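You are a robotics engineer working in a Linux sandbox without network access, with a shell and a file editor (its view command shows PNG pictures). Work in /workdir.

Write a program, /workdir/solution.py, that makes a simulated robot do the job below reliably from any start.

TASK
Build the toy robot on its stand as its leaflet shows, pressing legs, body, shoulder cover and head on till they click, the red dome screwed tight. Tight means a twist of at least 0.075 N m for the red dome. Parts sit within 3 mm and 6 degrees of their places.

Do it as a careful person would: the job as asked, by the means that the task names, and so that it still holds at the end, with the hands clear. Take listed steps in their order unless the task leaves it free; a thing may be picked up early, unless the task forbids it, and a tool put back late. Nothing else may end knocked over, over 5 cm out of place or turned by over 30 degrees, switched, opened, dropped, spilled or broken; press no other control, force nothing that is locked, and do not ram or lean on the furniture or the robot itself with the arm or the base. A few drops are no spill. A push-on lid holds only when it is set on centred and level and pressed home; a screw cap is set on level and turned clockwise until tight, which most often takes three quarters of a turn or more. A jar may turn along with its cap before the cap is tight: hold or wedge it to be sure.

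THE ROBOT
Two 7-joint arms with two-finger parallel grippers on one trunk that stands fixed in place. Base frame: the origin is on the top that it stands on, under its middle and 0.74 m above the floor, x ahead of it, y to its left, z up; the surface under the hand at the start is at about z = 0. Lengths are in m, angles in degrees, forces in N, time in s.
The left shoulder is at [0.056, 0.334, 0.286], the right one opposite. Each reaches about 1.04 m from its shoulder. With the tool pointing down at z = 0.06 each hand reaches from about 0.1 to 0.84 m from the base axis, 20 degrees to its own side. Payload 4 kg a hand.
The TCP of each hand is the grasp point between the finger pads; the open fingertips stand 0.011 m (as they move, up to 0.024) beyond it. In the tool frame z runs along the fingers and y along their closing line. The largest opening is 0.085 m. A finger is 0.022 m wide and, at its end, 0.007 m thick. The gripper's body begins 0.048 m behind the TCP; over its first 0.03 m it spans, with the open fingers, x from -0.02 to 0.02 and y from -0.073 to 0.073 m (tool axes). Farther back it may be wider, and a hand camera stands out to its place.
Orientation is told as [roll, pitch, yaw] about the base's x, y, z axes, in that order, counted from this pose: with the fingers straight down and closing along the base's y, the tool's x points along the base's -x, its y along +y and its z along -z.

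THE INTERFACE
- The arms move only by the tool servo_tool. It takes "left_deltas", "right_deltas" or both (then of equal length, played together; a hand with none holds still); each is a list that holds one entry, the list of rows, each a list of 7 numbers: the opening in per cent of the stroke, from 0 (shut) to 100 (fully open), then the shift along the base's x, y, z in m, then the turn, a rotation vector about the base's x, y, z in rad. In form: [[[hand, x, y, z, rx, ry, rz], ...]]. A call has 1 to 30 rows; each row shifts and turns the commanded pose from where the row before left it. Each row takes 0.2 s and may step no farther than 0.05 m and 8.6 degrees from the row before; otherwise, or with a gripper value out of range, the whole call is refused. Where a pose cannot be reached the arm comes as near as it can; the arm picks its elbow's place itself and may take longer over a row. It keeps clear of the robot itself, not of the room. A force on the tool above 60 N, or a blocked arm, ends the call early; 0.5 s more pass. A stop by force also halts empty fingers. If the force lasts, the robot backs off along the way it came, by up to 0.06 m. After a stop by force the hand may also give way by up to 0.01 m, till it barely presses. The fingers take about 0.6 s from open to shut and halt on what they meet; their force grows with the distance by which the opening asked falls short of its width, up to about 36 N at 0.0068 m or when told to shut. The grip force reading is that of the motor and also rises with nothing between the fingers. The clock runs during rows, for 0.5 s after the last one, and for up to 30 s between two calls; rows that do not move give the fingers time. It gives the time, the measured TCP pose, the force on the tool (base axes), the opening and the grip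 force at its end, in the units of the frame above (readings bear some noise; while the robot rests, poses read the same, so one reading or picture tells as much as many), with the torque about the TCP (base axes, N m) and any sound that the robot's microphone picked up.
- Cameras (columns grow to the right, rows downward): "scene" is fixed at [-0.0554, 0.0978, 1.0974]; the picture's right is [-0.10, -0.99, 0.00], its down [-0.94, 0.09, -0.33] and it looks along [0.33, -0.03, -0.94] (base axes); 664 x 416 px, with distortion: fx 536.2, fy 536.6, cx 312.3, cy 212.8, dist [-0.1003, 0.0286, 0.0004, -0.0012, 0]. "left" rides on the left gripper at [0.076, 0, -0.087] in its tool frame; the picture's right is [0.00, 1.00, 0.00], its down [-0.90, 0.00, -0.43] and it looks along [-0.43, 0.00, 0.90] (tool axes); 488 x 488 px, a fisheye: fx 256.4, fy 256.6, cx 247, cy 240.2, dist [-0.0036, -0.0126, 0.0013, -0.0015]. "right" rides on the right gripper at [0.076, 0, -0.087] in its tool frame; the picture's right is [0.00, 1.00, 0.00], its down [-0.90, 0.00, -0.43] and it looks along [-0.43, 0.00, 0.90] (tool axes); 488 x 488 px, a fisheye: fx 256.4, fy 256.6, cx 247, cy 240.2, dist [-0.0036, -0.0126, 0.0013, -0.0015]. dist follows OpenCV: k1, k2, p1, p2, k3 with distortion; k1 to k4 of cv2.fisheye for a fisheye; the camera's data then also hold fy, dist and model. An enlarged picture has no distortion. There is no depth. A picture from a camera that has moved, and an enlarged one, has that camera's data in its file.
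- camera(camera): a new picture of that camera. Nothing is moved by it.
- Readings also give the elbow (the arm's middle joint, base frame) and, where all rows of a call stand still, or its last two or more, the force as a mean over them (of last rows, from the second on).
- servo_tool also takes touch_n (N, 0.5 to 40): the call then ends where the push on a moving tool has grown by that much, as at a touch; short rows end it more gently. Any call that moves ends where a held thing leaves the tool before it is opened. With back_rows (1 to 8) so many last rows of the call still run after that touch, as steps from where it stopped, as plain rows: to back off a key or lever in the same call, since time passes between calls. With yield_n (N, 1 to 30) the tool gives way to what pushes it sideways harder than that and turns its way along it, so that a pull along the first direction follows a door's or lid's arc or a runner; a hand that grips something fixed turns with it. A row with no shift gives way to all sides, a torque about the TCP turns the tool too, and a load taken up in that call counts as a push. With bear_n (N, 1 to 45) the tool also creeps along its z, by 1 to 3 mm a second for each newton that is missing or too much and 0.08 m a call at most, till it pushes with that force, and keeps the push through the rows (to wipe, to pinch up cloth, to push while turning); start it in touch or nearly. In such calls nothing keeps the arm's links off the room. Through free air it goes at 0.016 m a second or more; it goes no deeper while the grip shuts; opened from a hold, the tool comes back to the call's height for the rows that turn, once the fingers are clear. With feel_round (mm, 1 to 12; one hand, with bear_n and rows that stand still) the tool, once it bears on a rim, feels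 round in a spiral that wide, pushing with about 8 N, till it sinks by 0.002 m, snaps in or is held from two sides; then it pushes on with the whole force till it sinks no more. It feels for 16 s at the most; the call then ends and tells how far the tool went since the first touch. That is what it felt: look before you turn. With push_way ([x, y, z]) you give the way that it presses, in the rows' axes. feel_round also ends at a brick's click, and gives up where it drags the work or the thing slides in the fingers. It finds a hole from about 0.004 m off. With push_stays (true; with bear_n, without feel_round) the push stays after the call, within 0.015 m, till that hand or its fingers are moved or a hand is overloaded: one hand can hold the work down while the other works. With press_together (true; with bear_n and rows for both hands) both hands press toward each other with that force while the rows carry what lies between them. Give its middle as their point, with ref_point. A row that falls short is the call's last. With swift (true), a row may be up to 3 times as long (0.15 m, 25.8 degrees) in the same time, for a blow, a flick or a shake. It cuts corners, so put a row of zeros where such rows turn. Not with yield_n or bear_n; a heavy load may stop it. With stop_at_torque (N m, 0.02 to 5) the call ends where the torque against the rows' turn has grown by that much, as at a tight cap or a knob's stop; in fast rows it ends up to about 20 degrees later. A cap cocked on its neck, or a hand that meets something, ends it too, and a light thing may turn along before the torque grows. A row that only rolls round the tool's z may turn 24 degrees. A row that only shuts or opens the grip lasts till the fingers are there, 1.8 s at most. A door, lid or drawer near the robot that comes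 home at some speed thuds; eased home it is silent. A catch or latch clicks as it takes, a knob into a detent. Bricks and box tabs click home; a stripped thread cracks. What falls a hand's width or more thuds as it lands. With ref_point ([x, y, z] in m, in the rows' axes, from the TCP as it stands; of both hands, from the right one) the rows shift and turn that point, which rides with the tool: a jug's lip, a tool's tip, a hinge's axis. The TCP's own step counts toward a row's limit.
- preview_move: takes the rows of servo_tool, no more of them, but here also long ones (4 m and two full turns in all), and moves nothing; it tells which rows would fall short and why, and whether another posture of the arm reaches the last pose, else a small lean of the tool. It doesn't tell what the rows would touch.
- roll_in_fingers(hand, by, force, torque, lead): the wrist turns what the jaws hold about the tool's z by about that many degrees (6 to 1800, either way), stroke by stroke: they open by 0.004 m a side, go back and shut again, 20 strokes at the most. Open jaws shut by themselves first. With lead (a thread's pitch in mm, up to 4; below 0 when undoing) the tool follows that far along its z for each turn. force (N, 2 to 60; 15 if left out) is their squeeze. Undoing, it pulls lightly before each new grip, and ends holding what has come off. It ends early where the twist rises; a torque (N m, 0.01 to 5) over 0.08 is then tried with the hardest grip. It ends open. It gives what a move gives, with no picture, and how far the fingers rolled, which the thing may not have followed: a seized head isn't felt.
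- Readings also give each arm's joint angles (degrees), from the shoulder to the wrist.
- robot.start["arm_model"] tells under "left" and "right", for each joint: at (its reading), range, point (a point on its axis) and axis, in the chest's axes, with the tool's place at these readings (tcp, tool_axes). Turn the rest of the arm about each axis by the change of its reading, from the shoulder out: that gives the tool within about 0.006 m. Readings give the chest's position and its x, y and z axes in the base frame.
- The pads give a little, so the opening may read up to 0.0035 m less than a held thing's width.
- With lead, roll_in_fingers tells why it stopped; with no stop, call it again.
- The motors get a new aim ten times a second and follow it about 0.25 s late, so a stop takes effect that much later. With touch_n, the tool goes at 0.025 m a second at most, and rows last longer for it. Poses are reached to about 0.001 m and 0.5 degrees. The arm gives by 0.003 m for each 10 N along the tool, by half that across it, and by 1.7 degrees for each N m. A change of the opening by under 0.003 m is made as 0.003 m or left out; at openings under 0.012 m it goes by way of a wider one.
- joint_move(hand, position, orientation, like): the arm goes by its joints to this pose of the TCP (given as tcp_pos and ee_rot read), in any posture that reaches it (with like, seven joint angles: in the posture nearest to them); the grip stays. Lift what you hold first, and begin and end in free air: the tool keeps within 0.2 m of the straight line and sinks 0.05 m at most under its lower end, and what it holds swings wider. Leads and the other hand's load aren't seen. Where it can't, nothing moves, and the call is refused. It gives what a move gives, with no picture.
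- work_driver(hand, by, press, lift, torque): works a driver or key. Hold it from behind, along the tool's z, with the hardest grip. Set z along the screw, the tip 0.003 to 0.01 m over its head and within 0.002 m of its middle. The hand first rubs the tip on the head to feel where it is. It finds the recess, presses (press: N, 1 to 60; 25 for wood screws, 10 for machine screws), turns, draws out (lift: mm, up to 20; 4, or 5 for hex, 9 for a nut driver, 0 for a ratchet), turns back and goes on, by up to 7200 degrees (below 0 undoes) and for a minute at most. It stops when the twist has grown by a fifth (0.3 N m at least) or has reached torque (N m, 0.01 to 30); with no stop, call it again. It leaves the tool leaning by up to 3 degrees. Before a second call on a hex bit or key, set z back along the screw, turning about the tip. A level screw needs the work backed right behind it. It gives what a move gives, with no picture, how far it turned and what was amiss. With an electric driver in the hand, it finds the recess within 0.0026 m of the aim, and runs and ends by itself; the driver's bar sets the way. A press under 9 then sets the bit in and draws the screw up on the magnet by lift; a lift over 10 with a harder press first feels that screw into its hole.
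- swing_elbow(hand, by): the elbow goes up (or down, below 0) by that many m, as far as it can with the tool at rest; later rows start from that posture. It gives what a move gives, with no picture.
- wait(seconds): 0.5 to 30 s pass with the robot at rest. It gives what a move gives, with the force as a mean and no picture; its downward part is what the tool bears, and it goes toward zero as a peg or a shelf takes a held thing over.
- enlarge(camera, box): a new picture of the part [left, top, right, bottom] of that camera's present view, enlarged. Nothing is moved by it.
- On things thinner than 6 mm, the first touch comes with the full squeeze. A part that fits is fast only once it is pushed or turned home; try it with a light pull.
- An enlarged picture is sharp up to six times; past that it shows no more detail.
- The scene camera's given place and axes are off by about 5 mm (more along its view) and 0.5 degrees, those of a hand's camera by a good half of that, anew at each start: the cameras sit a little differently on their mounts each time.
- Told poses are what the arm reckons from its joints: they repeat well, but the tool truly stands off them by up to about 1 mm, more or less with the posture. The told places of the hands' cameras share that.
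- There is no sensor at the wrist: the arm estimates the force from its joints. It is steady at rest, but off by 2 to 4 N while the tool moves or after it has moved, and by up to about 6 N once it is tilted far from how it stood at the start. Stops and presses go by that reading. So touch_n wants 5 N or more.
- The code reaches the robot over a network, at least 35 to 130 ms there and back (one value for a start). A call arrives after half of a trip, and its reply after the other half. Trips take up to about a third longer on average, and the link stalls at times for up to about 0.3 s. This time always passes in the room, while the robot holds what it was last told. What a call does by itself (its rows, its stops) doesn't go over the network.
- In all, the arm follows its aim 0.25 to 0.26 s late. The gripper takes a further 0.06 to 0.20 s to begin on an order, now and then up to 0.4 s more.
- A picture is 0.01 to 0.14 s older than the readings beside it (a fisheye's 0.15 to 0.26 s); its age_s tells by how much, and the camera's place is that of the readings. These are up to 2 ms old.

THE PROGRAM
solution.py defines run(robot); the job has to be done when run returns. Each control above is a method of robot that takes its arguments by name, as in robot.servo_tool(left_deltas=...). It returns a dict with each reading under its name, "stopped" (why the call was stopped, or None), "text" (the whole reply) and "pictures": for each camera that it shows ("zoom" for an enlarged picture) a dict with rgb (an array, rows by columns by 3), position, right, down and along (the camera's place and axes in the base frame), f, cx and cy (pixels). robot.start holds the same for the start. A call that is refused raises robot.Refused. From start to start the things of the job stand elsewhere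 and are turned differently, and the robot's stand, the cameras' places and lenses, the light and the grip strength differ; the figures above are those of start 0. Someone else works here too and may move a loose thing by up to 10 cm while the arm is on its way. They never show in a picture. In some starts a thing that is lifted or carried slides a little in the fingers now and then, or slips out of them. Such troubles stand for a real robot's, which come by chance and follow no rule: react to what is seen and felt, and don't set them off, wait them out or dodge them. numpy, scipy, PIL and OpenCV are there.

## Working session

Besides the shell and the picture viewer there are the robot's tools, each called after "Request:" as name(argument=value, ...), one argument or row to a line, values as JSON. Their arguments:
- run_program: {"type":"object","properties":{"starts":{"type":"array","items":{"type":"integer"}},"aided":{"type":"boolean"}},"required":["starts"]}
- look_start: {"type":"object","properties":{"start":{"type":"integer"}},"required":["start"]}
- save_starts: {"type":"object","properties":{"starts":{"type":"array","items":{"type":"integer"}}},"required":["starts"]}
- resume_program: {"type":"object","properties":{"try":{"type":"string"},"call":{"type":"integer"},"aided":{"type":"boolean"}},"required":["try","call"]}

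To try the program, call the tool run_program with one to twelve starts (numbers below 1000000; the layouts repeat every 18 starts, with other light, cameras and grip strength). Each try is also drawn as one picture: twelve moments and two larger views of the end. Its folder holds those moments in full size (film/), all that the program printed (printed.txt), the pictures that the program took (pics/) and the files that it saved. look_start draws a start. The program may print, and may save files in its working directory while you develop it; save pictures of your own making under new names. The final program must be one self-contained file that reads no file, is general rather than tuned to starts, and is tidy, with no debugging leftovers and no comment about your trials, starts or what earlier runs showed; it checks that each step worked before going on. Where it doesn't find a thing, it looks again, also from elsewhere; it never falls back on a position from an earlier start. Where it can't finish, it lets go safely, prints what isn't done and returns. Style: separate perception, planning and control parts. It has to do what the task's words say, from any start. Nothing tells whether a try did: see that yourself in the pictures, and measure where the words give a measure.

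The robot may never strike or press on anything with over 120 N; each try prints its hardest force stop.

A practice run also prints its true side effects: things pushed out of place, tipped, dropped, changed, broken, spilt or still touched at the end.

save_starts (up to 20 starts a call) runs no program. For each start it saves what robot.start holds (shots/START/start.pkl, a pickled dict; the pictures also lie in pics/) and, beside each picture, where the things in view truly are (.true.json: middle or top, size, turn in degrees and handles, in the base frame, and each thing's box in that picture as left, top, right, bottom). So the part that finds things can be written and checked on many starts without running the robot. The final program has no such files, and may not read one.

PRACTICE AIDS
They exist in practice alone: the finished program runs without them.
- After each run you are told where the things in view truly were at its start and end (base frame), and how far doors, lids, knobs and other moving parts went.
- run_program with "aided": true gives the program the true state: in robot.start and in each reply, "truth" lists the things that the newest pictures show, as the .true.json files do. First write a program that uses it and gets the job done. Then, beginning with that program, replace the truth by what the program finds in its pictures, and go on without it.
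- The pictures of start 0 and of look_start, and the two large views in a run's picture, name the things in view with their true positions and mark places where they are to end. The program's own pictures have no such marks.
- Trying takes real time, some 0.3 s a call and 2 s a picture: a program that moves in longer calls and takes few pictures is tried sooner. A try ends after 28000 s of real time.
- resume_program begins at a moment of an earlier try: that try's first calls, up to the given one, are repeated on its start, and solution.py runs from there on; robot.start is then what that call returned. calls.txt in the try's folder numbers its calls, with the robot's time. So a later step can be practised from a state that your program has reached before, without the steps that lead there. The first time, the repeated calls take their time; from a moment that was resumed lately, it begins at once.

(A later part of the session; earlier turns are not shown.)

```bash
cd /workdir/dev; ls -la; wc -l *.py; cat final.py; cat mk.sh
```

```text
total 344
drwxr-xr-x 2 agent agent  4096 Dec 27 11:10 .
drwxr-xr-x 7 agent agent  4096 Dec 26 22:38 ..
-rw-r--r-- 1 agent agent  7605 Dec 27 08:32 a_geometry.py
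-rw-r--r-- 1 agent agent  7000 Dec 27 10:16 b_models.py
-rw-r--r-- 1 agent agent 11026 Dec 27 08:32 b_shapes.py
-rwxr-xr-x 1 agent agent   146 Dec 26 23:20 both.sh
-rw-r--r-- 1 agent agent 10298 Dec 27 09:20 c_fit.py
-rw-r--r-- 1 agent agent 24837 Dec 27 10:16 c_search.py
-rw-r--r-- 1 agent agent  5503 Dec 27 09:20 c_track.py
-rw-r--r-- 1 agent agent 14549 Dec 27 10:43 d_kinematics.py
-rw-r--r-- 1 agent agent  6127 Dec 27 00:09 devfit.py
-rw-r--r-- 1 agent agent  1893 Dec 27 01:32 dv.py
-rw-r--r-- 1 agent agent  4921 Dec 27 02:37 e_grasps.py
-rw-r--r-- 1 agent agent 25911 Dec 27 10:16 e_plan.py
-rw-r--r-- 1 agent agent   343 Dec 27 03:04 ed.py
-rw-r--r-- 1 agent agent  8921 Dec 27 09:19 f_hand.py
-rw-r--r-- 1 agent agent   703 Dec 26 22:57 fake.py
-rw-r--r-- 1 agent agent  1432 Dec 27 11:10 final.py
-rw-r--r-- 1 agent agent 12532 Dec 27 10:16 g_crew.py
-rw-r--r-- 1 agent agent 21831 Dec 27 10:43 h_build.py
-rwxr-xr-x 1 agent agent   243 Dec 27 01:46 lg.sh
-rw-r--r-- 1 agent agent  2216 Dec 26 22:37 lib0.py
-rwxr-xr-x 1 agent agent   466 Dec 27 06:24 mk.sh
-rwxr-xr-x 1 agent agent   115 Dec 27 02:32 seg.sh
-rw-r--r-- 1 agent agent   654 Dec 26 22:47 show.py
-rwxr-xr-x 1 agent agent  1089 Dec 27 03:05 sm.sh
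-rw-r--r-- 1 agent agent  1082 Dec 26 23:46 t_cal.py
-rw-r--r-- 1 agent agent  2019 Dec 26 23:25 t_detect.py
-rw-r--r-- 1 agent agent  1730 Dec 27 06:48 t_diag.py
-rw-r--r-- 1 agent agent  2421 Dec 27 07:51 t_drop.py
-rw-r--r-- 1 agent agent  1689 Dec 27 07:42 t_drop2.py
-rw-r--r-- 1 agent agent  1129 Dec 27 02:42 t_fail.py
-rw-r--r-- 1 agent agent  1165 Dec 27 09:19 t_green.py
-rw-r--r-- 1 agent agent  1602 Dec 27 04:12 t_hold.py
-rw-r--r-- 1 agent agent   719 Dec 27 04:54 t_hold2.py
-rw-r--r-- 1 agent agent  2090 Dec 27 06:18 t_hold3.py
-rw-r--r-- 1 agent agent  1663 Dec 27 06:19 t_hold4.py
-rw-r--r-- 1 agent agent  1602 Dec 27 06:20 t_hold5.py
-rw-r--r-- 1 agent agent  1421 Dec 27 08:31 t_mem.py
-rw-r--r-- 1 agent agent   839 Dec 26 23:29 t_miss.py
-rw-r--r-- 1 agent agent  1699 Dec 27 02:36 t_pick.py
-rw-r--r-- 1 agent agent  2698 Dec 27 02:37 t_plan.py
-rw-r--r-- 1 agent agent  1038 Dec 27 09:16 t_ref.py
-rw-r--r-- 1 agent agent  1257 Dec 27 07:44 t_rest.py
-rw-r--r-- 1 agent agent   862 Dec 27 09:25 t_sur.py
-rw-r--r-- 1 agent agent  1028 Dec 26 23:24 t_view.py
-rw-r--r-- 1 agent agent  1433 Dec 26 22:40 tri.py
-rw-r--r-- 1 agent agent  3525 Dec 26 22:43 x_dev.py
-rw-r--r-- 1 agent agent  5890 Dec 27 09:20 x_hooks.py
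-rw-r--r-- 1 agent agent   409 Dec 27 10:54 x_shift.py
-rw-r--r-- 1 agent agent  2252 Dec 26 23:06 x_survey.py
   188 a_geometry.py
   110 b_models.py
   198 b_shapes.py
   203 c_fit.py
   467 c_search.py
    97 c_track.py
   261 d_kinematics.py
    91 devfit.py
    24 dv.py
    80 e_grasps.py
   465 e_plan.py
     7 ed.py
   182 f_hand.py
    11 fake.py
    22 final.py
   224 g_crew.py
   432 h_build.py
    45 lib0.py
    10 show.py
    14 t_cal.py
    28 t_detect.py
    19 t_diag.py
    33 t_drop.py
    18 t_drop2.py
    19 t_fail.py
    16 t_green.py
    29 t_hold.py
    13 t_hold2.py
    31 t_hold3.py
    25 t_hold4.py
    24 t_hold5.py
    24 t_mem.py
    13 t_miss.py
    20 t_pick.py
    35 t_plan.py
    16 t_ref.py
    18 t_rest.py
    12 t_sur.py
    15 t_view.py
    25 tri.py
    58 x_dev.py
    85 x_hooks.py
    10 x_shift.py
    40 x_survey.py
  3757 total
"""Writes ../solution.py without the development hooks."""
import re, ast
files='a_geometry b_shapes b_models c_fit c_search c_track d_kinematics e_grasps e_plan f_hand g_crew h_build'.split()
s=''.join(open(f'/workdir/dev/{f}.py').read() for f in files)
s=''.join(l for l in s.splitlines(True) if not re.match(r'\s*(note|hook)\(', l) and not l.rstrip().endswith('# dev'))
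ast.parse(s)
open('/workdir/solution.py','w').write(s)
for n,l in enumerate(s.splitlines(),1):
    if len(l)>120: print('LONG',n,len(l),l.strip()[:70])
t=ast.parse(s); names=[]
for node in ast.walk(t):
    if isinstance(node,(ast.FunctionDef,ast.ClassDef)): names.append(node.name)
    if isinstance(node,ast.Name) and isinstance(node.ctx,ast.Store): names.append(node.id)
    if isinstance(node,ast.Attribute) and isinstance(node.ctx,ast.Store): names.append(node.attr)
    if isinstance(node,ast.arg): names.append(node.arg)
print('ONCE',[n for n in set(names) if len(re.findall(r'\b'+n+r'\b',s))==1])
for f in ast.walk(t):
    if isinstance(f,ast.FunctionDef):
        loads={n.id for n in ast.walk(f) if isinstance(n,ast.Name) and isinstance(n.ctx,ast.Load)}
        un=[n.id for n in ast.walk(f) if isinstance(n,ast.Name) and isinstance(n.ctx,ast.Store) and n.id not in loads and n.id!='_']+[a.arg for a in f.args.args if a.arg not in loads and a.arg!='self' and a.arg[0]!='_']
        if un: print('UNUSED',f.name,un)
print(len(s.splitlines()),'lines')
#!/bin/bash
# mk.sh [state file to resume from] [extra dev file]
cd /workdir/dev
cat a_geometry.py b_shapes.py b_models.py c_fit.py c_search.py c_track.py d_kinematics.py e_grasps.py e_plan.py f_hand.py g_crew.py h_build.py x_hooks.py $2 > ../solution.py
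echo "RESUME = '$1'; STEPS = ${STEPS:-999}" >> ../solution.py
python3 -m pyflakes ../solution.py 2>/dev/null | grep -v "imported but unused"; python3 -c "compile(open('/workdir/solution.py').read(),'s','exec')"
```

```bash
cd /workdir/dev; cat f_hand.py
```

```text
# ======================================================================================================================
# Control: one arm with its gripper and camera
# ======================================================================================================================

class Setback(Exception):
    """A step did not go as planned."""


class Refusal(Setback):
    """The robot would not make a move."""


class Slip(Setback):
    """The load has left the fingers."""


def rows_between(start, goal, pace):
    """Equal steps from one tool pose straight to another."""
    shift, spin = goal[:3, 3] - start[:3, 3], rotvec(goal[:3, :3] @ start[:3, :3].T)
    count = int(max(np.linalg.norm(shift) / pace, np.linalg.norm(spin) / 0.12)) + 1
    return [np.r_[shift, spin] / count] * count


class Hand:
    """Sends the calls for one arm; the newest readings are shared by both."""

    def __init__(self, robot, side, readings):
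        self.robot, self.side, self.readings = robot, side, readings
        self.chain = Chain(robot.start['arm_model'][side], robot.start['chest position'])
        self.lens, self.mount = robot.start['pictures'][side], Mount()
        self.opening, self.load, self.hold, self.imprint, self.idle = STROKE, None, np.eye(4), None, 0.0

    def call(self, control, **arguments):
        try:
            reply = control(**arguments)
        except self.robot.Refused as why:
            raise Refusal(str(why)) from why
        self.readings.update(reply)
        if self.load:
            self.load.fast |= 'snap' in str(reply.get('heard'))
            self.load.pose = self.tool @ inverse(self.hold)
            if self.width < 0.0012 or 'left the tool' in str(reply.get('stopped')):
                part, self.load = self.load, None
                part.pose, part.share = shifted(part.pose, -part.hull[:, 2].min() * EZ), 0.0
                raise Slip(f'the {part.kind} slipped out of the fingers')
        return reply

    def reading(self, name):
        return np.array(self.readings[f'{self.side}_{name}'], float)

    @property
    def posture(self):
        return np.radians(self.reading('joint angles'))

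    @property
    def tool(self):
        R = Rotation.from_euler('xyz', self.reading('ee_rot'), degrees=True).as_matrix()
        return pose(R @ TOOL_DOWN, self.reading('tcp_pos'))

    @property
    def width(self):
        return float(self.reading('width'))

    @property
    def cargo(self):
        """The room that the load takes, in the tool frame."""
        return self.load.shape.boxes.at(inverse(self.hold)) if self.load else NOTHING

    @property
    def boxes(self):
        return Boxes.join([hand_boxes(self.width), self.cargo])

    @property
    def mask(self):
        """The parts of the hand that stand in the camera's way, in the tool frame."""
        return Boxes.join([finger_boxes(self.width), PALM[:2]]).grown(1.5 * MM)

    def past_load(self, view):
        """A view from the hand's present place, for the things behind its load."""
        return view.behind(self.cargo.grown(0.7 * MM).at(self.tool))

    def holds_at(self, T):
        """Takes note that the load has the pose T."""
        self.load.pose, self.hold = T, inverse(T) @ self.tool

    def rest(self):
        self.call(self.robot.wait, seconds=0.5)
        self.idle = self.reading('contact_force')[2]

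    def play(self, steps, **options):
        """Plays rows of shifts and turns with the present opening."""
        rows = [[float(np.clip(100 * self.opening / STROKE, 0, 100))] + [float(v) for v in step] for step in steps]
        for first in range(0, len(rows), 30):
            reply = self.call(self.robot.servo_tool, **{self.side + '_deltas': [rows[first:first + 30]]}, **options)
            if reply['stopped']:
                break
        return reply

    def glide(self, goal, pace=0.03, **options):
        """Goes straight to a tool pose, by at most the pace in each row."""
        return self.play(rows_between(self.tool, goal, pace), **options)

    def approach(self, goal, back, gaps, pace=0.005, touch_n=15):
        """Nears a pose along a line and mends its aim at each of the gaps to it; tells whether it met nothing."""
        return not any(self.glide(shifted(goal, gap * back), pace, touch_n=touch_n)['stopped'] for gap in gaps)

    def press(self, force):
        """Presses down and takes the push back again; gives the tool's pose under the push."""
        self.play(np.zeros((10, 6)), bear_n=force, push_way=[0, 0, -1])
        lowest = self.tool
        note('press', force, self.reading('contact_force'), self.reading('wrist_torque'))
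        for _ in range(4):
            push = self.reading('contact_force')[2] - self.idle
            if push > 5:
                self.play(np.outer((1, 0, 0), (0, 0, 0.18 * MM * push, 0, 0, 0)))
                note('eased', (self.tool - lowest)[:3, 3] / MM, self.reading('contact_force'), self.idle)
        return lowest

    def set_opening(self, opening):
        self.opening = opening
        return self.play([np.zeros(6)])

    def swing(self, posture):
        """Goes by the joints to a posture; tells whether the arm took about that one."""
        goal = self.chain.forward(posture[None])[2][0]
        turned = Rotation.from_matrix(goal[:3, :3] @ TOOL_DOWN).as_euler('xyz', degrees=True)
        try:
            reply = self.call(self.robot.joint_move, hand=self.side, position=goal[:3, 3].tolist(),
                              orientation=turned.tolist(), like=np.degrees(posture).tolist())
        except Refusal as why:
            note('REFUSED', np.degrees(self.posture).round(), np.degrees(posture).round(), goal[:3, 3], why)
            return self.trace(posture)
        if reply['stopped']:
            raise Setback(f'the {self.side} arm was stopped on its way')
        if np.abs(self.posture - posture).max() > np.radians(20):
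            note('POSTURE OFF', np.degrees(self.posture).round(), np.degrees(posture).round())
        return np.abs(self.posture - posture).max() < np.radians(20)

    def trace(self, posture):
        """Leads the tool along the way that a move by the joints would take, for as long as the arm keeps to that."""
        way = np.linspace(self.posture, posture, int(np.abs(posture - self.posture).sum() / 0.06) + 2)
        if way[0, 5] < np.radians(5) or way[-1, 5] < np.radians(15):
            return False
        tools = self.chain.forward(way)[2]
        for first in range(1, len(way), 6):
            poses = [self.tool, *tools[first:first + 6]]
            if self.play([row for a, b in zip(poses, poses[1:]) for row in rows_between(a, b, 0.04)])['stopped']:
                raise Setback(f'the {self.side} arm was stopped on its way')
            note('trace', (self.tool - poses[-1])[:3, 3] * 1000, np.degrees(self.posture - way[first:first + 6][-1]).round())
            if (np.linalg.norm((self.tool - poses[-1])[:3, 3]) > 0.005
                    or np.abs(self.posture - way[first:first + 6][-1]).max() > np.radians(25)):
                return False
        return True

    def lens_box(self, low, high):
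        """The box in the fisheye picture that is enlarged to this window of the image plane."""
        corners = np.array([[(x, y) for x in (low[0], high[0])] for y in (low[1], high[1])])
        radius = np.maximum(np.linalg.norm(corners, axis=-1, keepdims=True), 1e-9)
        bend = np.arctan(radius)
        bend = bend * (1 + sum(k * bend ** (2 * n + 2) for n, k in enumerate(self.lens['dist'])))
        u, v = np.moveaxis(corners / radius * bend * self.lens['f'] + (self.lens['cx'], self.lens['cy']), -1, 0)
        box = np.round([u[:, 0].max() - 1, v[0].max() - 1, u[:, 1].min() + 1, v[1].min() + 1])
        return np.clip(box, 0, self.lens['rgb'].shape[0]).astype(int).tolist()

    def photograph(self, middle, half, tiles=1):
        """A view of a square window of the image plane, put together from tiles by tiles enlarged pictures."""
        corner, side, pictures = np.array(middle) - half, 2 * half / tiles, []
        for place in itertools.product(range(tiles), repeat=2):
            box = self.lens_box(corner + side * (np.array(place) - 0.02), corner + side * (np.array(place) + 1.02))
            pictures.append(self.call(self.robot.enlarge, camera=self.side, box=box)['pictures']['zoom'])
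        picture = stitch(pictures, corner, 2 * half) if tiles > 1 else pictures[0]
        return View(picture, self.mount, self.mask.at(self.tool))

    def look_at(self, points):
        """A view that takes in the points."""
        self.rest()
        local = (carry(inverse(self.tool), points) - CAMERA_PLACE) @ CAMERA_AXES
        plane = np.clip(local[:, :2] / np.maximum(local[:, 2:], 0.01), -0.9, 0.9)
        half = min(max(np.ptp(plane, axis=0).max() / 2 + 0.06, 0.17), 0.8)
        return self.photograph((plane.min(0) + plane.max(0)) / 2, half, 1 + int(half > 0.5))
```

```bash
cd /workdir/dev; cat h_build.py
```

```text
# ======================================================================================================================
# Control: taking, putting down and fitting one part
# ======================================================================================================================

TWIST, PRESS, CLICK = 0.12, 14.0, (30.0, 39.0)
SURROUNDINGS = Boxes.spanning((-0.04, 0.04, -0.04, 0.04, -0.02, 0.01)).corners()


class Astray(Setback):
    """Something is not where it should be."""


class Fitter:
    """The handling of single parts; each move is checked by sight or touch."""

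    def __init__(self, crew, scout):
        self.crew, self.scout, self.bench = crew, scout, crew.bench

    def grip(self, part, pick):
        """Goes to a part, makes sure that it is still there and closes the fingers on it."""
        hand, width = self.crew.engage(pick.arm.side), grasps_of(part.shape).widths[pick.grasp]
        part.pose = pick.pose
        if not self.crew.travel(hand, pick.posture):
            raise Setback(f'there is no way to the {part.kind}')
        views = self.scout.side_views(hand, [part], part.middle) + [hand.look_at(part.hull)]
        found = refit(part, views, self.bench.others(part), belief(0.001, 0.7))
        hook('take', self, part, found, views, pick, width)
        if found.share < min(0.4, 0.7 * part.share) or apart(part.shape, found.pose, part.pose) > 0.006:
            raise Setback(f'the {part.kind} is no longer where it was')
        part.become(found)
        tool, start, hand.opening = part.pose @ pick.hold, hand.tool, width + PLAY
        if hand.approach(tool, -tool[:3, 2], (0.045, 0.03)) and hand.approach(tool, -tool[:3, 2], (0.015, 0), 0.004, 8):
            hand.set_opening(0.0)
            off = inverse(tool) @ hand.tool
            note('gripped', hand.width, width, off[:3, 3] / MM, np.degrees(rotvec(off[:3, :3])))
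            if max(width - 0.005, 0.0012) < hand.width < width + 0.002:
                hand.hold = pick.hold @ pose(rot(rotvec(off[:3, :3]) * EY), off[:3, 3] * (1 - EY))
                return hand
            hand.set_opening(max(width, hand.width) + PLAY)
        hand.glide(start, 0.012)
        raise Setback(f'the fingers did not get a proper hold of the {part.kind}')

    def take(self, part, pick):
        """Grips a part and notes how it looks in the fingers."""
        hand = self.grip(part, pick)
        hand.load = part
        view = hand.look_at(part.hull)
        hand.imprint = Imprint(part, hand.tool, view, self.bench.others(part))
        hook('hold', self, hand, hand.imprint.first, view)
        hand.holds_at(hand.imprint.first.pose)

    def lift(self, hand):
        """Raises the load, and goes on while that brings it clear of something close by."""
        tools = shifted(hand.tool, np.arange(STANDOFF, 0.135, 0.01)[:, None] * EZ)
        gaps = hand.boxes.at(tools).gap(self.crew.obstacles(hand), 0.02)
        enough = np.r_[(gaps[:-1] > 0.015) | (np.diff(gaps) < -0.0005), True]
        if hand.glide(tools[enough.argmax()], 0.01)['stopped']:
            raise Setback(f'the {hand.load.kind} did not come up')

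    def check_hold(self, hand, planned, view=None, least=0.0):
        """Sees whether the load has shifted in the fingers by more than the least, and too far from the plan."""
        part, view = hand.load, view or hand.look_at(hand.load.hull)
        found = hand.imprint.follow(part.pose, hand.tool, view)
        fresh = Imprint(found, hand.tool, view, self.bench.others(part))
        if found.share > 0.72 and len(fresh) > 1.3 * len(hand.imprint):
            note('reimprint', len(hand.imprint), len(fresh))
            hand.imprint, found = fresh, fresh.first
        hook('hold', self, hand, found, view)
        if apart(part.shape, found.pose, part.pose) > least:
            hand.holds_at(found.pose)
        if apart(part.shape, part.pose, hand.tool @ inverse(planned)) > 0.005:
            raise Setback(f'the {part.kind} slid in the fingers')

    def let_go(self, hand):
        """Opens the fingers a little and draws the hand back."""
        hand.load = None
        hand.set_opening(min(hand.width + PLAY, STROKE))
        tool = hand.tool
        hand.glide(shifted(tool, -STANDOFF * tool[:3, 2]), 0.012)

    def shove(self, part, push):
        """Slides a part along with the shut fingers."""
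        hand = self.crew.engage(push.arm.side)
        if not self.crew.travel(hand, push.posture):
            raise Setback(f'there is no way to the {part.kind}')
        hand.set_opening(0.0)
        back = -push.tool[:3, 2]
        if hand.approach(push.tool, back, (0.03,)) and hand.approach(push.tool, back, (0.01, 0), 0.004, 8):
            hand.approach(push.tool, push.way, (1,), 0.003)
            part.pose = shifted(part.pose, (hand.tool - push.tool)[:3, 3] * (1 - EZ) - 0.004 * unit(push.way))
            hand.glide(shifted(hand.tool, -0.003 * unit(push.way)))
        note('shoved', push.way / MM, (hand.tool - push.tool)[:3, 3] / MM)
        hand.glide(shifted(hand.tool, STANDOFF * back), 0.012)

    def deliver(self, hand, itinerary, pick, aside=False):
        """Brings the load to the best place for it; gives the seat if that was one."""
        part, planned = hand.load, hand.hold
        placing = itinerary.destination(pick._replace(hold=planned, posture=hand.posture), aside)
        if placing is None or not self.crew.travel(hand, placing.posture):
            raise Setback(f'the {part.kind} cannot be put anywhere')
        hook('placing', self, hand, placing)
        hover = hand.tool
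        try:
            self.check_hold(hand, planned)
            (self.insert if placing.seat else self.put_down)(hand, placing, planned)
        except Setback as setback:
            if isinstance(setback, Slip):
                part.pose, part.share = placing.pose, 0.1
            hand.glide(hover if hand.load else shifted(hand.tool, max((hover - hand.tool)[2, 3], 0.0) * EZ), 0.01)
            raise
        return placing.seat

    def put_down(self, hand, placing, planned):
        part = hand.load
        if hand.approach(placing.pose @ hand.hold, EZ, (0.012,)):
            self.check_hold(hand, planned)
            if hand.approach(placing.pose @ hand.hold, EZ, (0.006,)):
                hand.approach(placing.pose @ hand.hold, EZ, (-0.002,), 0.001, 5)
        note('put down', (part.pose - placing.pose)[:3, 3] / MM, hand.reading('contact_force'))
        if (part.pose - placing.pose)[2, 3] > 0.008:
            self.bench.bumps = Boxes.join([self.bench.bumps, part.shape.boxes.at(placing.pose)])
            raise Astray(f'something lies where the {part.kind} was to go')
        self.let_go(hand)
        part.pose = placing.pose

    def abandon(self, hand):
        """Lowers a load over a free spot, just as it is held, till it touches."""
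        part = hand.load
        for spot in self.bench.free_spots(part, 8):
            if self.crew.reach(hand, shifted(hand.tool, spot + 0.1 * EZ - part.middle)):
                break
        hand.glide(shifted(hand.tool, -part.hull[:, 2].min() * EZ), 0.005, touch_n=5)
        self.let_go(hand)

    def insert(self, hand, placing, planned):
        """Measures the seat, feels the load into it and lets go."""
        part, seat, doubt = hand.load, placing.seat, Doubt()
        for _ in range(3):
            views, hover = self.scout.side_views(hand, seat.hosts, seat.mouths.mean(0)), hand.tool
            self.measure(seat, part, views, belief((0.002, 0.002, 0.001), (1.0, 1.0, 2.0)), 0.003)
            if hand.approach(placing.pose @ hand.hold, EZ, (seat.joint.entry + 0.008,)):
                if self.feel_in(hand, placing, planned, views, doubt):
                    break
            hand.glide(hover, 0.01)
            self.check_hold(hand, planned)
        else:
            raise Astray(f'the {part.kind} does not go in')
        self.leave(hand, placing)

    def leave(self, hand, placing):
        """Lets go of a load that is on its seat; a dome that is held from above is screwed down first."""
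        part = hand.load
        if placing.seat.joint.screws and slant(-hand.tool[:3, 2]) < 12:
            self.screw(hand, placing.seat)
            part.fast = True
        self.let_go(hand)
        part.pose = placing.pose

    def push_on(self, hand, seat):
        """Sets a load straight that has gone some way into its seat; tells whether it then went home."""
        part = hand.load
        placing = Placing(seat, inverse(seat.pose) @ part.shape.likest(seat.pose, part.pose), 0.0)
        home = placing.pose @ hand.hold
        hand.glide(shifted(home, (seat.offset(part)[2] + seat.joint.entry) * EZ), 0.002)
        if self.press_home(hand, home, placing):
            self.leave(hand, placing)
            return True
        self.back_off(hand, seat)
        return False

    def measure(self, seat, part, views, prior, spread):
        """Brings the poses of a seat's hosts up to date, if the views show enough of them."""
        for host in seat.hosts:
            others = self.bench.others(host, part)
            if sum(len(Outline(host.shape, host.pose, view, boxes_of(others))) for view in views) > 20:
                found = refit(host, views, others, prior, spread)
                hook('host', self, host, found, views)
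                moved = host.kind not in FURNISHINGS and apart(host.shape, host.pose, found.pose) > 0.005
                if found.share < (0.4 if moved else 0.22):
                    self.bench.astray = [host] if host.kind in FURNISHINGS else self.bench.of_kind('stand')
                    raise Astray(f'the {host.kind} is not where it should be')
                host.become(found)

    def look_in(self, hand, seat):
        """A view of the load and of its seat."""
        return hand.look_at(np.concatenate([hand.load.hull, seat.mouths.mean(0) + SURROUNDINGS]))

    def feel_in(self, hand, placing, planned, views, doubt):
        """Lowers the load onto its seat, spot after spot while the hosts stay put; tells whether it went home."""
        part, seat, entry = hand.load, placing.seat, placing.seat.joint.entry
        view, others = self.look_in(hand, seat), self.bench.others(*seat.hosts)
        self.check_hold(hand, planned, view)
        self.measure(seat, part, views + [hand.past_load(view)], belief(0.001, 1.0), 0.001)
        doubt.renew(unit(seat.mouths.mean(0) - view.eye))
        shown = showing(seat.hosts, view, others)[0]
        for _ in range(4):
            home, aim = placing.pose @ hand.hold, doubt.likeliest()
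            tool = shifted(home, aim)
            if hand.approach(tool, EZ, (entry + 0.008, entry + 0.005)):
                hand.approach(tool, EZ, (entry + 0.0025, placing.drop or -0.003), 0.001, 6)
            landing = (hand.tool - home)[:3, 3]
            note('probe', aim[:2] / MM, landing / MM, 'entry', entry / MM, f'shown {shown:.2f}')
            if landing[2] < entry - 0.003 and self.press_home(hand, home, placing):
                return True
            doubt.rule_out(aim, landing)
            view = self.back_off(hand, seat)
            stayed = showing(seat.hosts, view, others)[0] >= 0.6 * shown
            hand.glide(shifted(hand.tool, max(entry + 0.008 - (hand.tool - home)[2, 3], 0.0) * EZ), 0.005)
            if not stayed:
                note('host moved')
                break
            self.check_hold(hand, planned, least=0.0008)
        return False

    def back_off(self, hand, seat):
        """Raises the load a little and gives a view of its seat; if the hosts come along, it leaves the load there."""
        part, low, others = hand.load, hand.tool, self.bench.others(*seat.hosts)
        hand.glide(shifted(low, 0.003 * EZ))
        view, tool = self.look_in(hand, seat), hand.tool
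        hosts = [refit(host, [view], others, belief(0.003, 2.0), 0.003) for host in seat.hosts]
        hand.glide(shifted(tool, 0.0035 * EZ))
        view = self.look_in(hand, seat)
        risen = [Thing(host.kind, hand.tool @ inverse(tool) @ host.pose) for host in hosts]
        note('backed off', showing(risen, view, others)[1], showing(hosts, view, others)[1])
        if showing(risen, view, others)[1] > 1.1 * showing(hosts, view, others)[1] + 3:
            hand.glide(low)
            self.let_go(hand)
            raise Astray(f'the {part.kind} is stuck')
        return view

    def press_home(self, hand, home, placing):
        """Presses a load that has entered its seat till it clicks or is down; tells whether it got there."""
        part, joint, level = hand.load, placing.seat.joint, home[2, 3] + placing.drop
        if not joint.clicks:
            return joint.screws or hand.tool[2, 3] < level + 0.001 or hand.press(PRESS)[2, 3] < level + 0.003
        for force in CLICK:
            hand.press(force)
            if part.fast:
                return True
        return False

    def screw(self, hand, seat):
        """Turns the dome down from straight above until the twist has twice shown it to be tight."""
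        hand.load, place, tight = None, np.r_[seat.mouths[0, :2], hand.tool[2, 3] - 0.002], 0
        hand.set_opening(hand.width + PLAY)
        for _ in range(6):
            hand.approach(pose(align(hand.tool[:3, 2], -EZ) @ hand.tool[:3, :3], place), EZ, (0.004, 0.002, 0))
            reply = hand.call(hand.robot.roll_in_fingers, hand=hand.side, by=720, force=15, torque=TWIST, lead=1.0)
            note('screw', (hand.tool[:3, 3] - place) / MM, reply['stopped'], reply.get('fingers rolled'), hand.width)
            hand.opening, tight = hand.width, tight + ('twist' in (reply['stopped'] or ''))
            if tight == 2:
                return
        raise Setback('the dome does not come tight')

    def straighten(self, part, pick, bearing):
        """Turns a seated part to a bearing, past it both ways so that what it sits on comes round, too."""
        hand = self.grip(part, pick)
        level = part.pose
        for degrees in (3.5, -3.5, 0.0):
            R = turn(EZ, bearing + degrees - heading(level[:3, 0]))
            part.pose = pose(R @ level[:3, :3], level[:3, 3])
            hand.glide(part.pose @ hand.hold)
        self.let_go(hand)


# ======================================================================================================================
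# Control: the job, step by step
# ======================================================================================================================

class Builder:
    """Works through the leaflet and takes a step up again after a setback."""

    PATIENCE = 16

    def __init__(self, robot):
        self.bench = Bench()
        self.crew = Crew(robot, self.bench)
        self.scout, self.arms = Scout(self.crew), list(self.crew.arms.values())
        self.fitter, self.fitted = Fitter(self.crew, self.scout), {kind: [] for kind in LEAFLET}
        self.handlings, self.failed, self.doubtful = collections.Counter(), collections.defaultdict(list), False

    def undone(self):
        return [kind for kind in LEAFLET if len(self.fitted[kind]) < COUNTS[kind]]

    def step(self):
        """The kind of part that is next, and how many of them are fitted."""
        kind = (self.undone() or ['stand'])[0]
        return kind, len(self.fitted[kind])

    def postures(self):
        return {side: hand.posture for side, hand in self.crew.hands.items()}

    def build(self):
        if not self.bench.things:
            self.scout.survey()
        self.fitted['stand'] = self.bench.of_kind('stand')
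        self.doubtful |= not sure(self.fitted['stand'][0])
        while self.undone() or self.doubtful:
            kind, _ = step = self.step()
            if self.handlings[step] > self.PATIENCE:
                raise Setback(f'the {kind} could not be fitted')
            hook('step', self, kind)
            self.handlings[step] += 1
            try:
                if self.doubtful:
                    self.review()
                else:
                    self.advance(kind, self.handlings[step] - 1)
                    self.doubtful = not self.undone()
            except Setback as setback:
                print('Setback:', setback)
                self.doubtful |= isinstance(setback, (Astray, Slip))

    def loose(self, kind):
        """The loose parts of a kind; one that has not been seen yet stands in as lost."""
        if len(self.bench.of_kind(kind)) < COUNTS[kind]:
            self.bench.things.append(Thing(kind, pose(p=(0.3, 0.2, -0.2)), 0.0))
        return [part for part in self.bench.of_kind(kind) if part not in self.fitted[kind]]

    def advance(self, kind, handled):
        """Brings a part of this kind to its seat, or to a place from which it can be gripped better."""
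        joint, hemmed = LEAFLET[kind], []
        for part in filter(self.scout.examine, self.loose(kind)):
            seats = [seat for seat in seats_on(kind, joint, self.fitted[joint.host])
                     if not seat.taken(kind, self.bench, part)]
            for seat in seats:
                if (part.fast or not joint.fastens) and seat.holds(part):
                    return self.tick_off(part, seat)
            caught = [seat for seat in seats if seat.has_caught(part)]
            itinerary = Itinerary(self.bench, self.arms, part, caught or seats,
                                  DEAD_END if caught else REGRASP + handled, self.failed[kind])
            pick = itinerary.pick(part.pose, self.postures(), self.crew.active)
            if pick:
                return self.handle(part, itinerary, pick, seats)
            hemmed.append(itinerary)
        self.failed[kind].clear()
        for itinerary in hemmed:
            push = shove_for(itinerary, self.postures())
            if push:
                return self.fitter.shove(itinerary.part, push)
        self.handlings[self.step()] += 3
        raise Setback(f'no {kind} was found that can be gripped')

    def handle(self, part, itinerary, pick, seats):
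        hand = self.crew.hands[pick.arm.side]
        self.bench.things.sort(key=lambda thing: thing is not part)
        self.failed[part.kind].append(pick)
        try:
            self.fitter.take(part, pick)
            seat = pick.placing.seat
            if not (seat in seats and seat.has_caught(part) and self.fitter.push_on(hand, seat)):
                self.fitter.lift(hand)
                seat = self.fitter.deliver(hand, itinerary, pick)
        finally:
            self.set_aside(hand, itinerary, pick)
        self.failed[part.kind].pop()
        if seat in seats and (part.fast or not seat.joint.fastens):
            views = self.scout.side_views(hand, [part], part.middle) + [hand.look_at(part.hull)]
            if not (self.is_seated(part, views) or part.fast):
                raise Setback(f'the {part.kind} does not sit in its place')
            self.tick_off(part, seat)

    def tick_off(self, part, seat):
        part.pose = part.shape.likest(part.pose, seat.pose)
        self.fitted[part.kind].append(part)
        if part.kind == 'dome':
            self.straighten()

    def set_aside(self, hand, itinerary, pick):
        """Puts down what the hand still holds."""
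        for _ in range(3):
            try:
                if hand.load:
                    hand.glide(shifted(hand.tool, 0.015 * EZ), touch_n=10)
                    self.fitter.deliver(hand, itinerary, pick, aside=True)
            except Setback as setback:
                print('Setback:', setback)
        if hand.load:
            self.fitter.abandon(hand)

    def is_seated(self, part, views):
        found = refit(part, views, self.bench.others(part), belief(0.002, 2.0), 0.004)
        hook('seated', self, part, found, views)
        if found.share < 0.25 or np.linalg.norm(found.middle - part.middle) > 0.004:
            return False
        part.become(found)
        return True

    def straighten(self):
        """Turns the toy, which the dome's twist has taken along as far as its joints have play, to face the front."""
        (head,), seats = self.fitted['head'], seats_on('head', LEAFLET['head'], self.fitted['cover'])
        pick = Itinerary(self.bench, self.arms, head, seats, DEAD_END).pick(head.pose, self.postures(), self.crew.active)
        if pick:
            self.fitter.straighten(head, pick, heading(self.fitted['stand'][0].pose[:3, 0]))

    def review(self):
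        """Finds the stand again with what is built on it; a part that has come off it counts as loose again."""
        stand, parts = self.fitted['stand'][0], [part for kind in LEAFLET for part in self.fitted[kind]]
        for board in self.bench.astray:
            if board is not stand:
                self.scout.follow_board(board)
        toy = toy_on(stand, parts)
        if not self.scout.examine(toy, [stand, *parts]):
            self.handlings[self.step()] += 3
            raise Astray('the stand was not found')
        for thing in [*parts, stand]:
            thing.pose = toy.pose @ inverse(stand.pose) @ thing.pose
        for part in parts:
            joint = LEAFLET[part.kind]
            if not (part.fast or self.fitted.get(joint.keeper)):
                if not self.is_seated(part, self.scout.views_of(part, heading(stand.pose[:3, 1]))):
                    self.fitted[part.kind].remove(part)
        self.doubtful, self.bench.astray = False, []

    def finish(self):
        """Takes the hands away and tells what is not done."""
        if self.undone():
            print('Not done:', ', '.join(self.undone()))
        if self.crew.active:
            self.crew.park(self.crew.hands[self.crew.active])


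def run(robot):
    builder = Builder(robot)
    for stage in (builder.build, builder.finish):
        try:
            stage()
        except Setback as setback:
            print('Given up:', setback)
    hook('end', builder)
```

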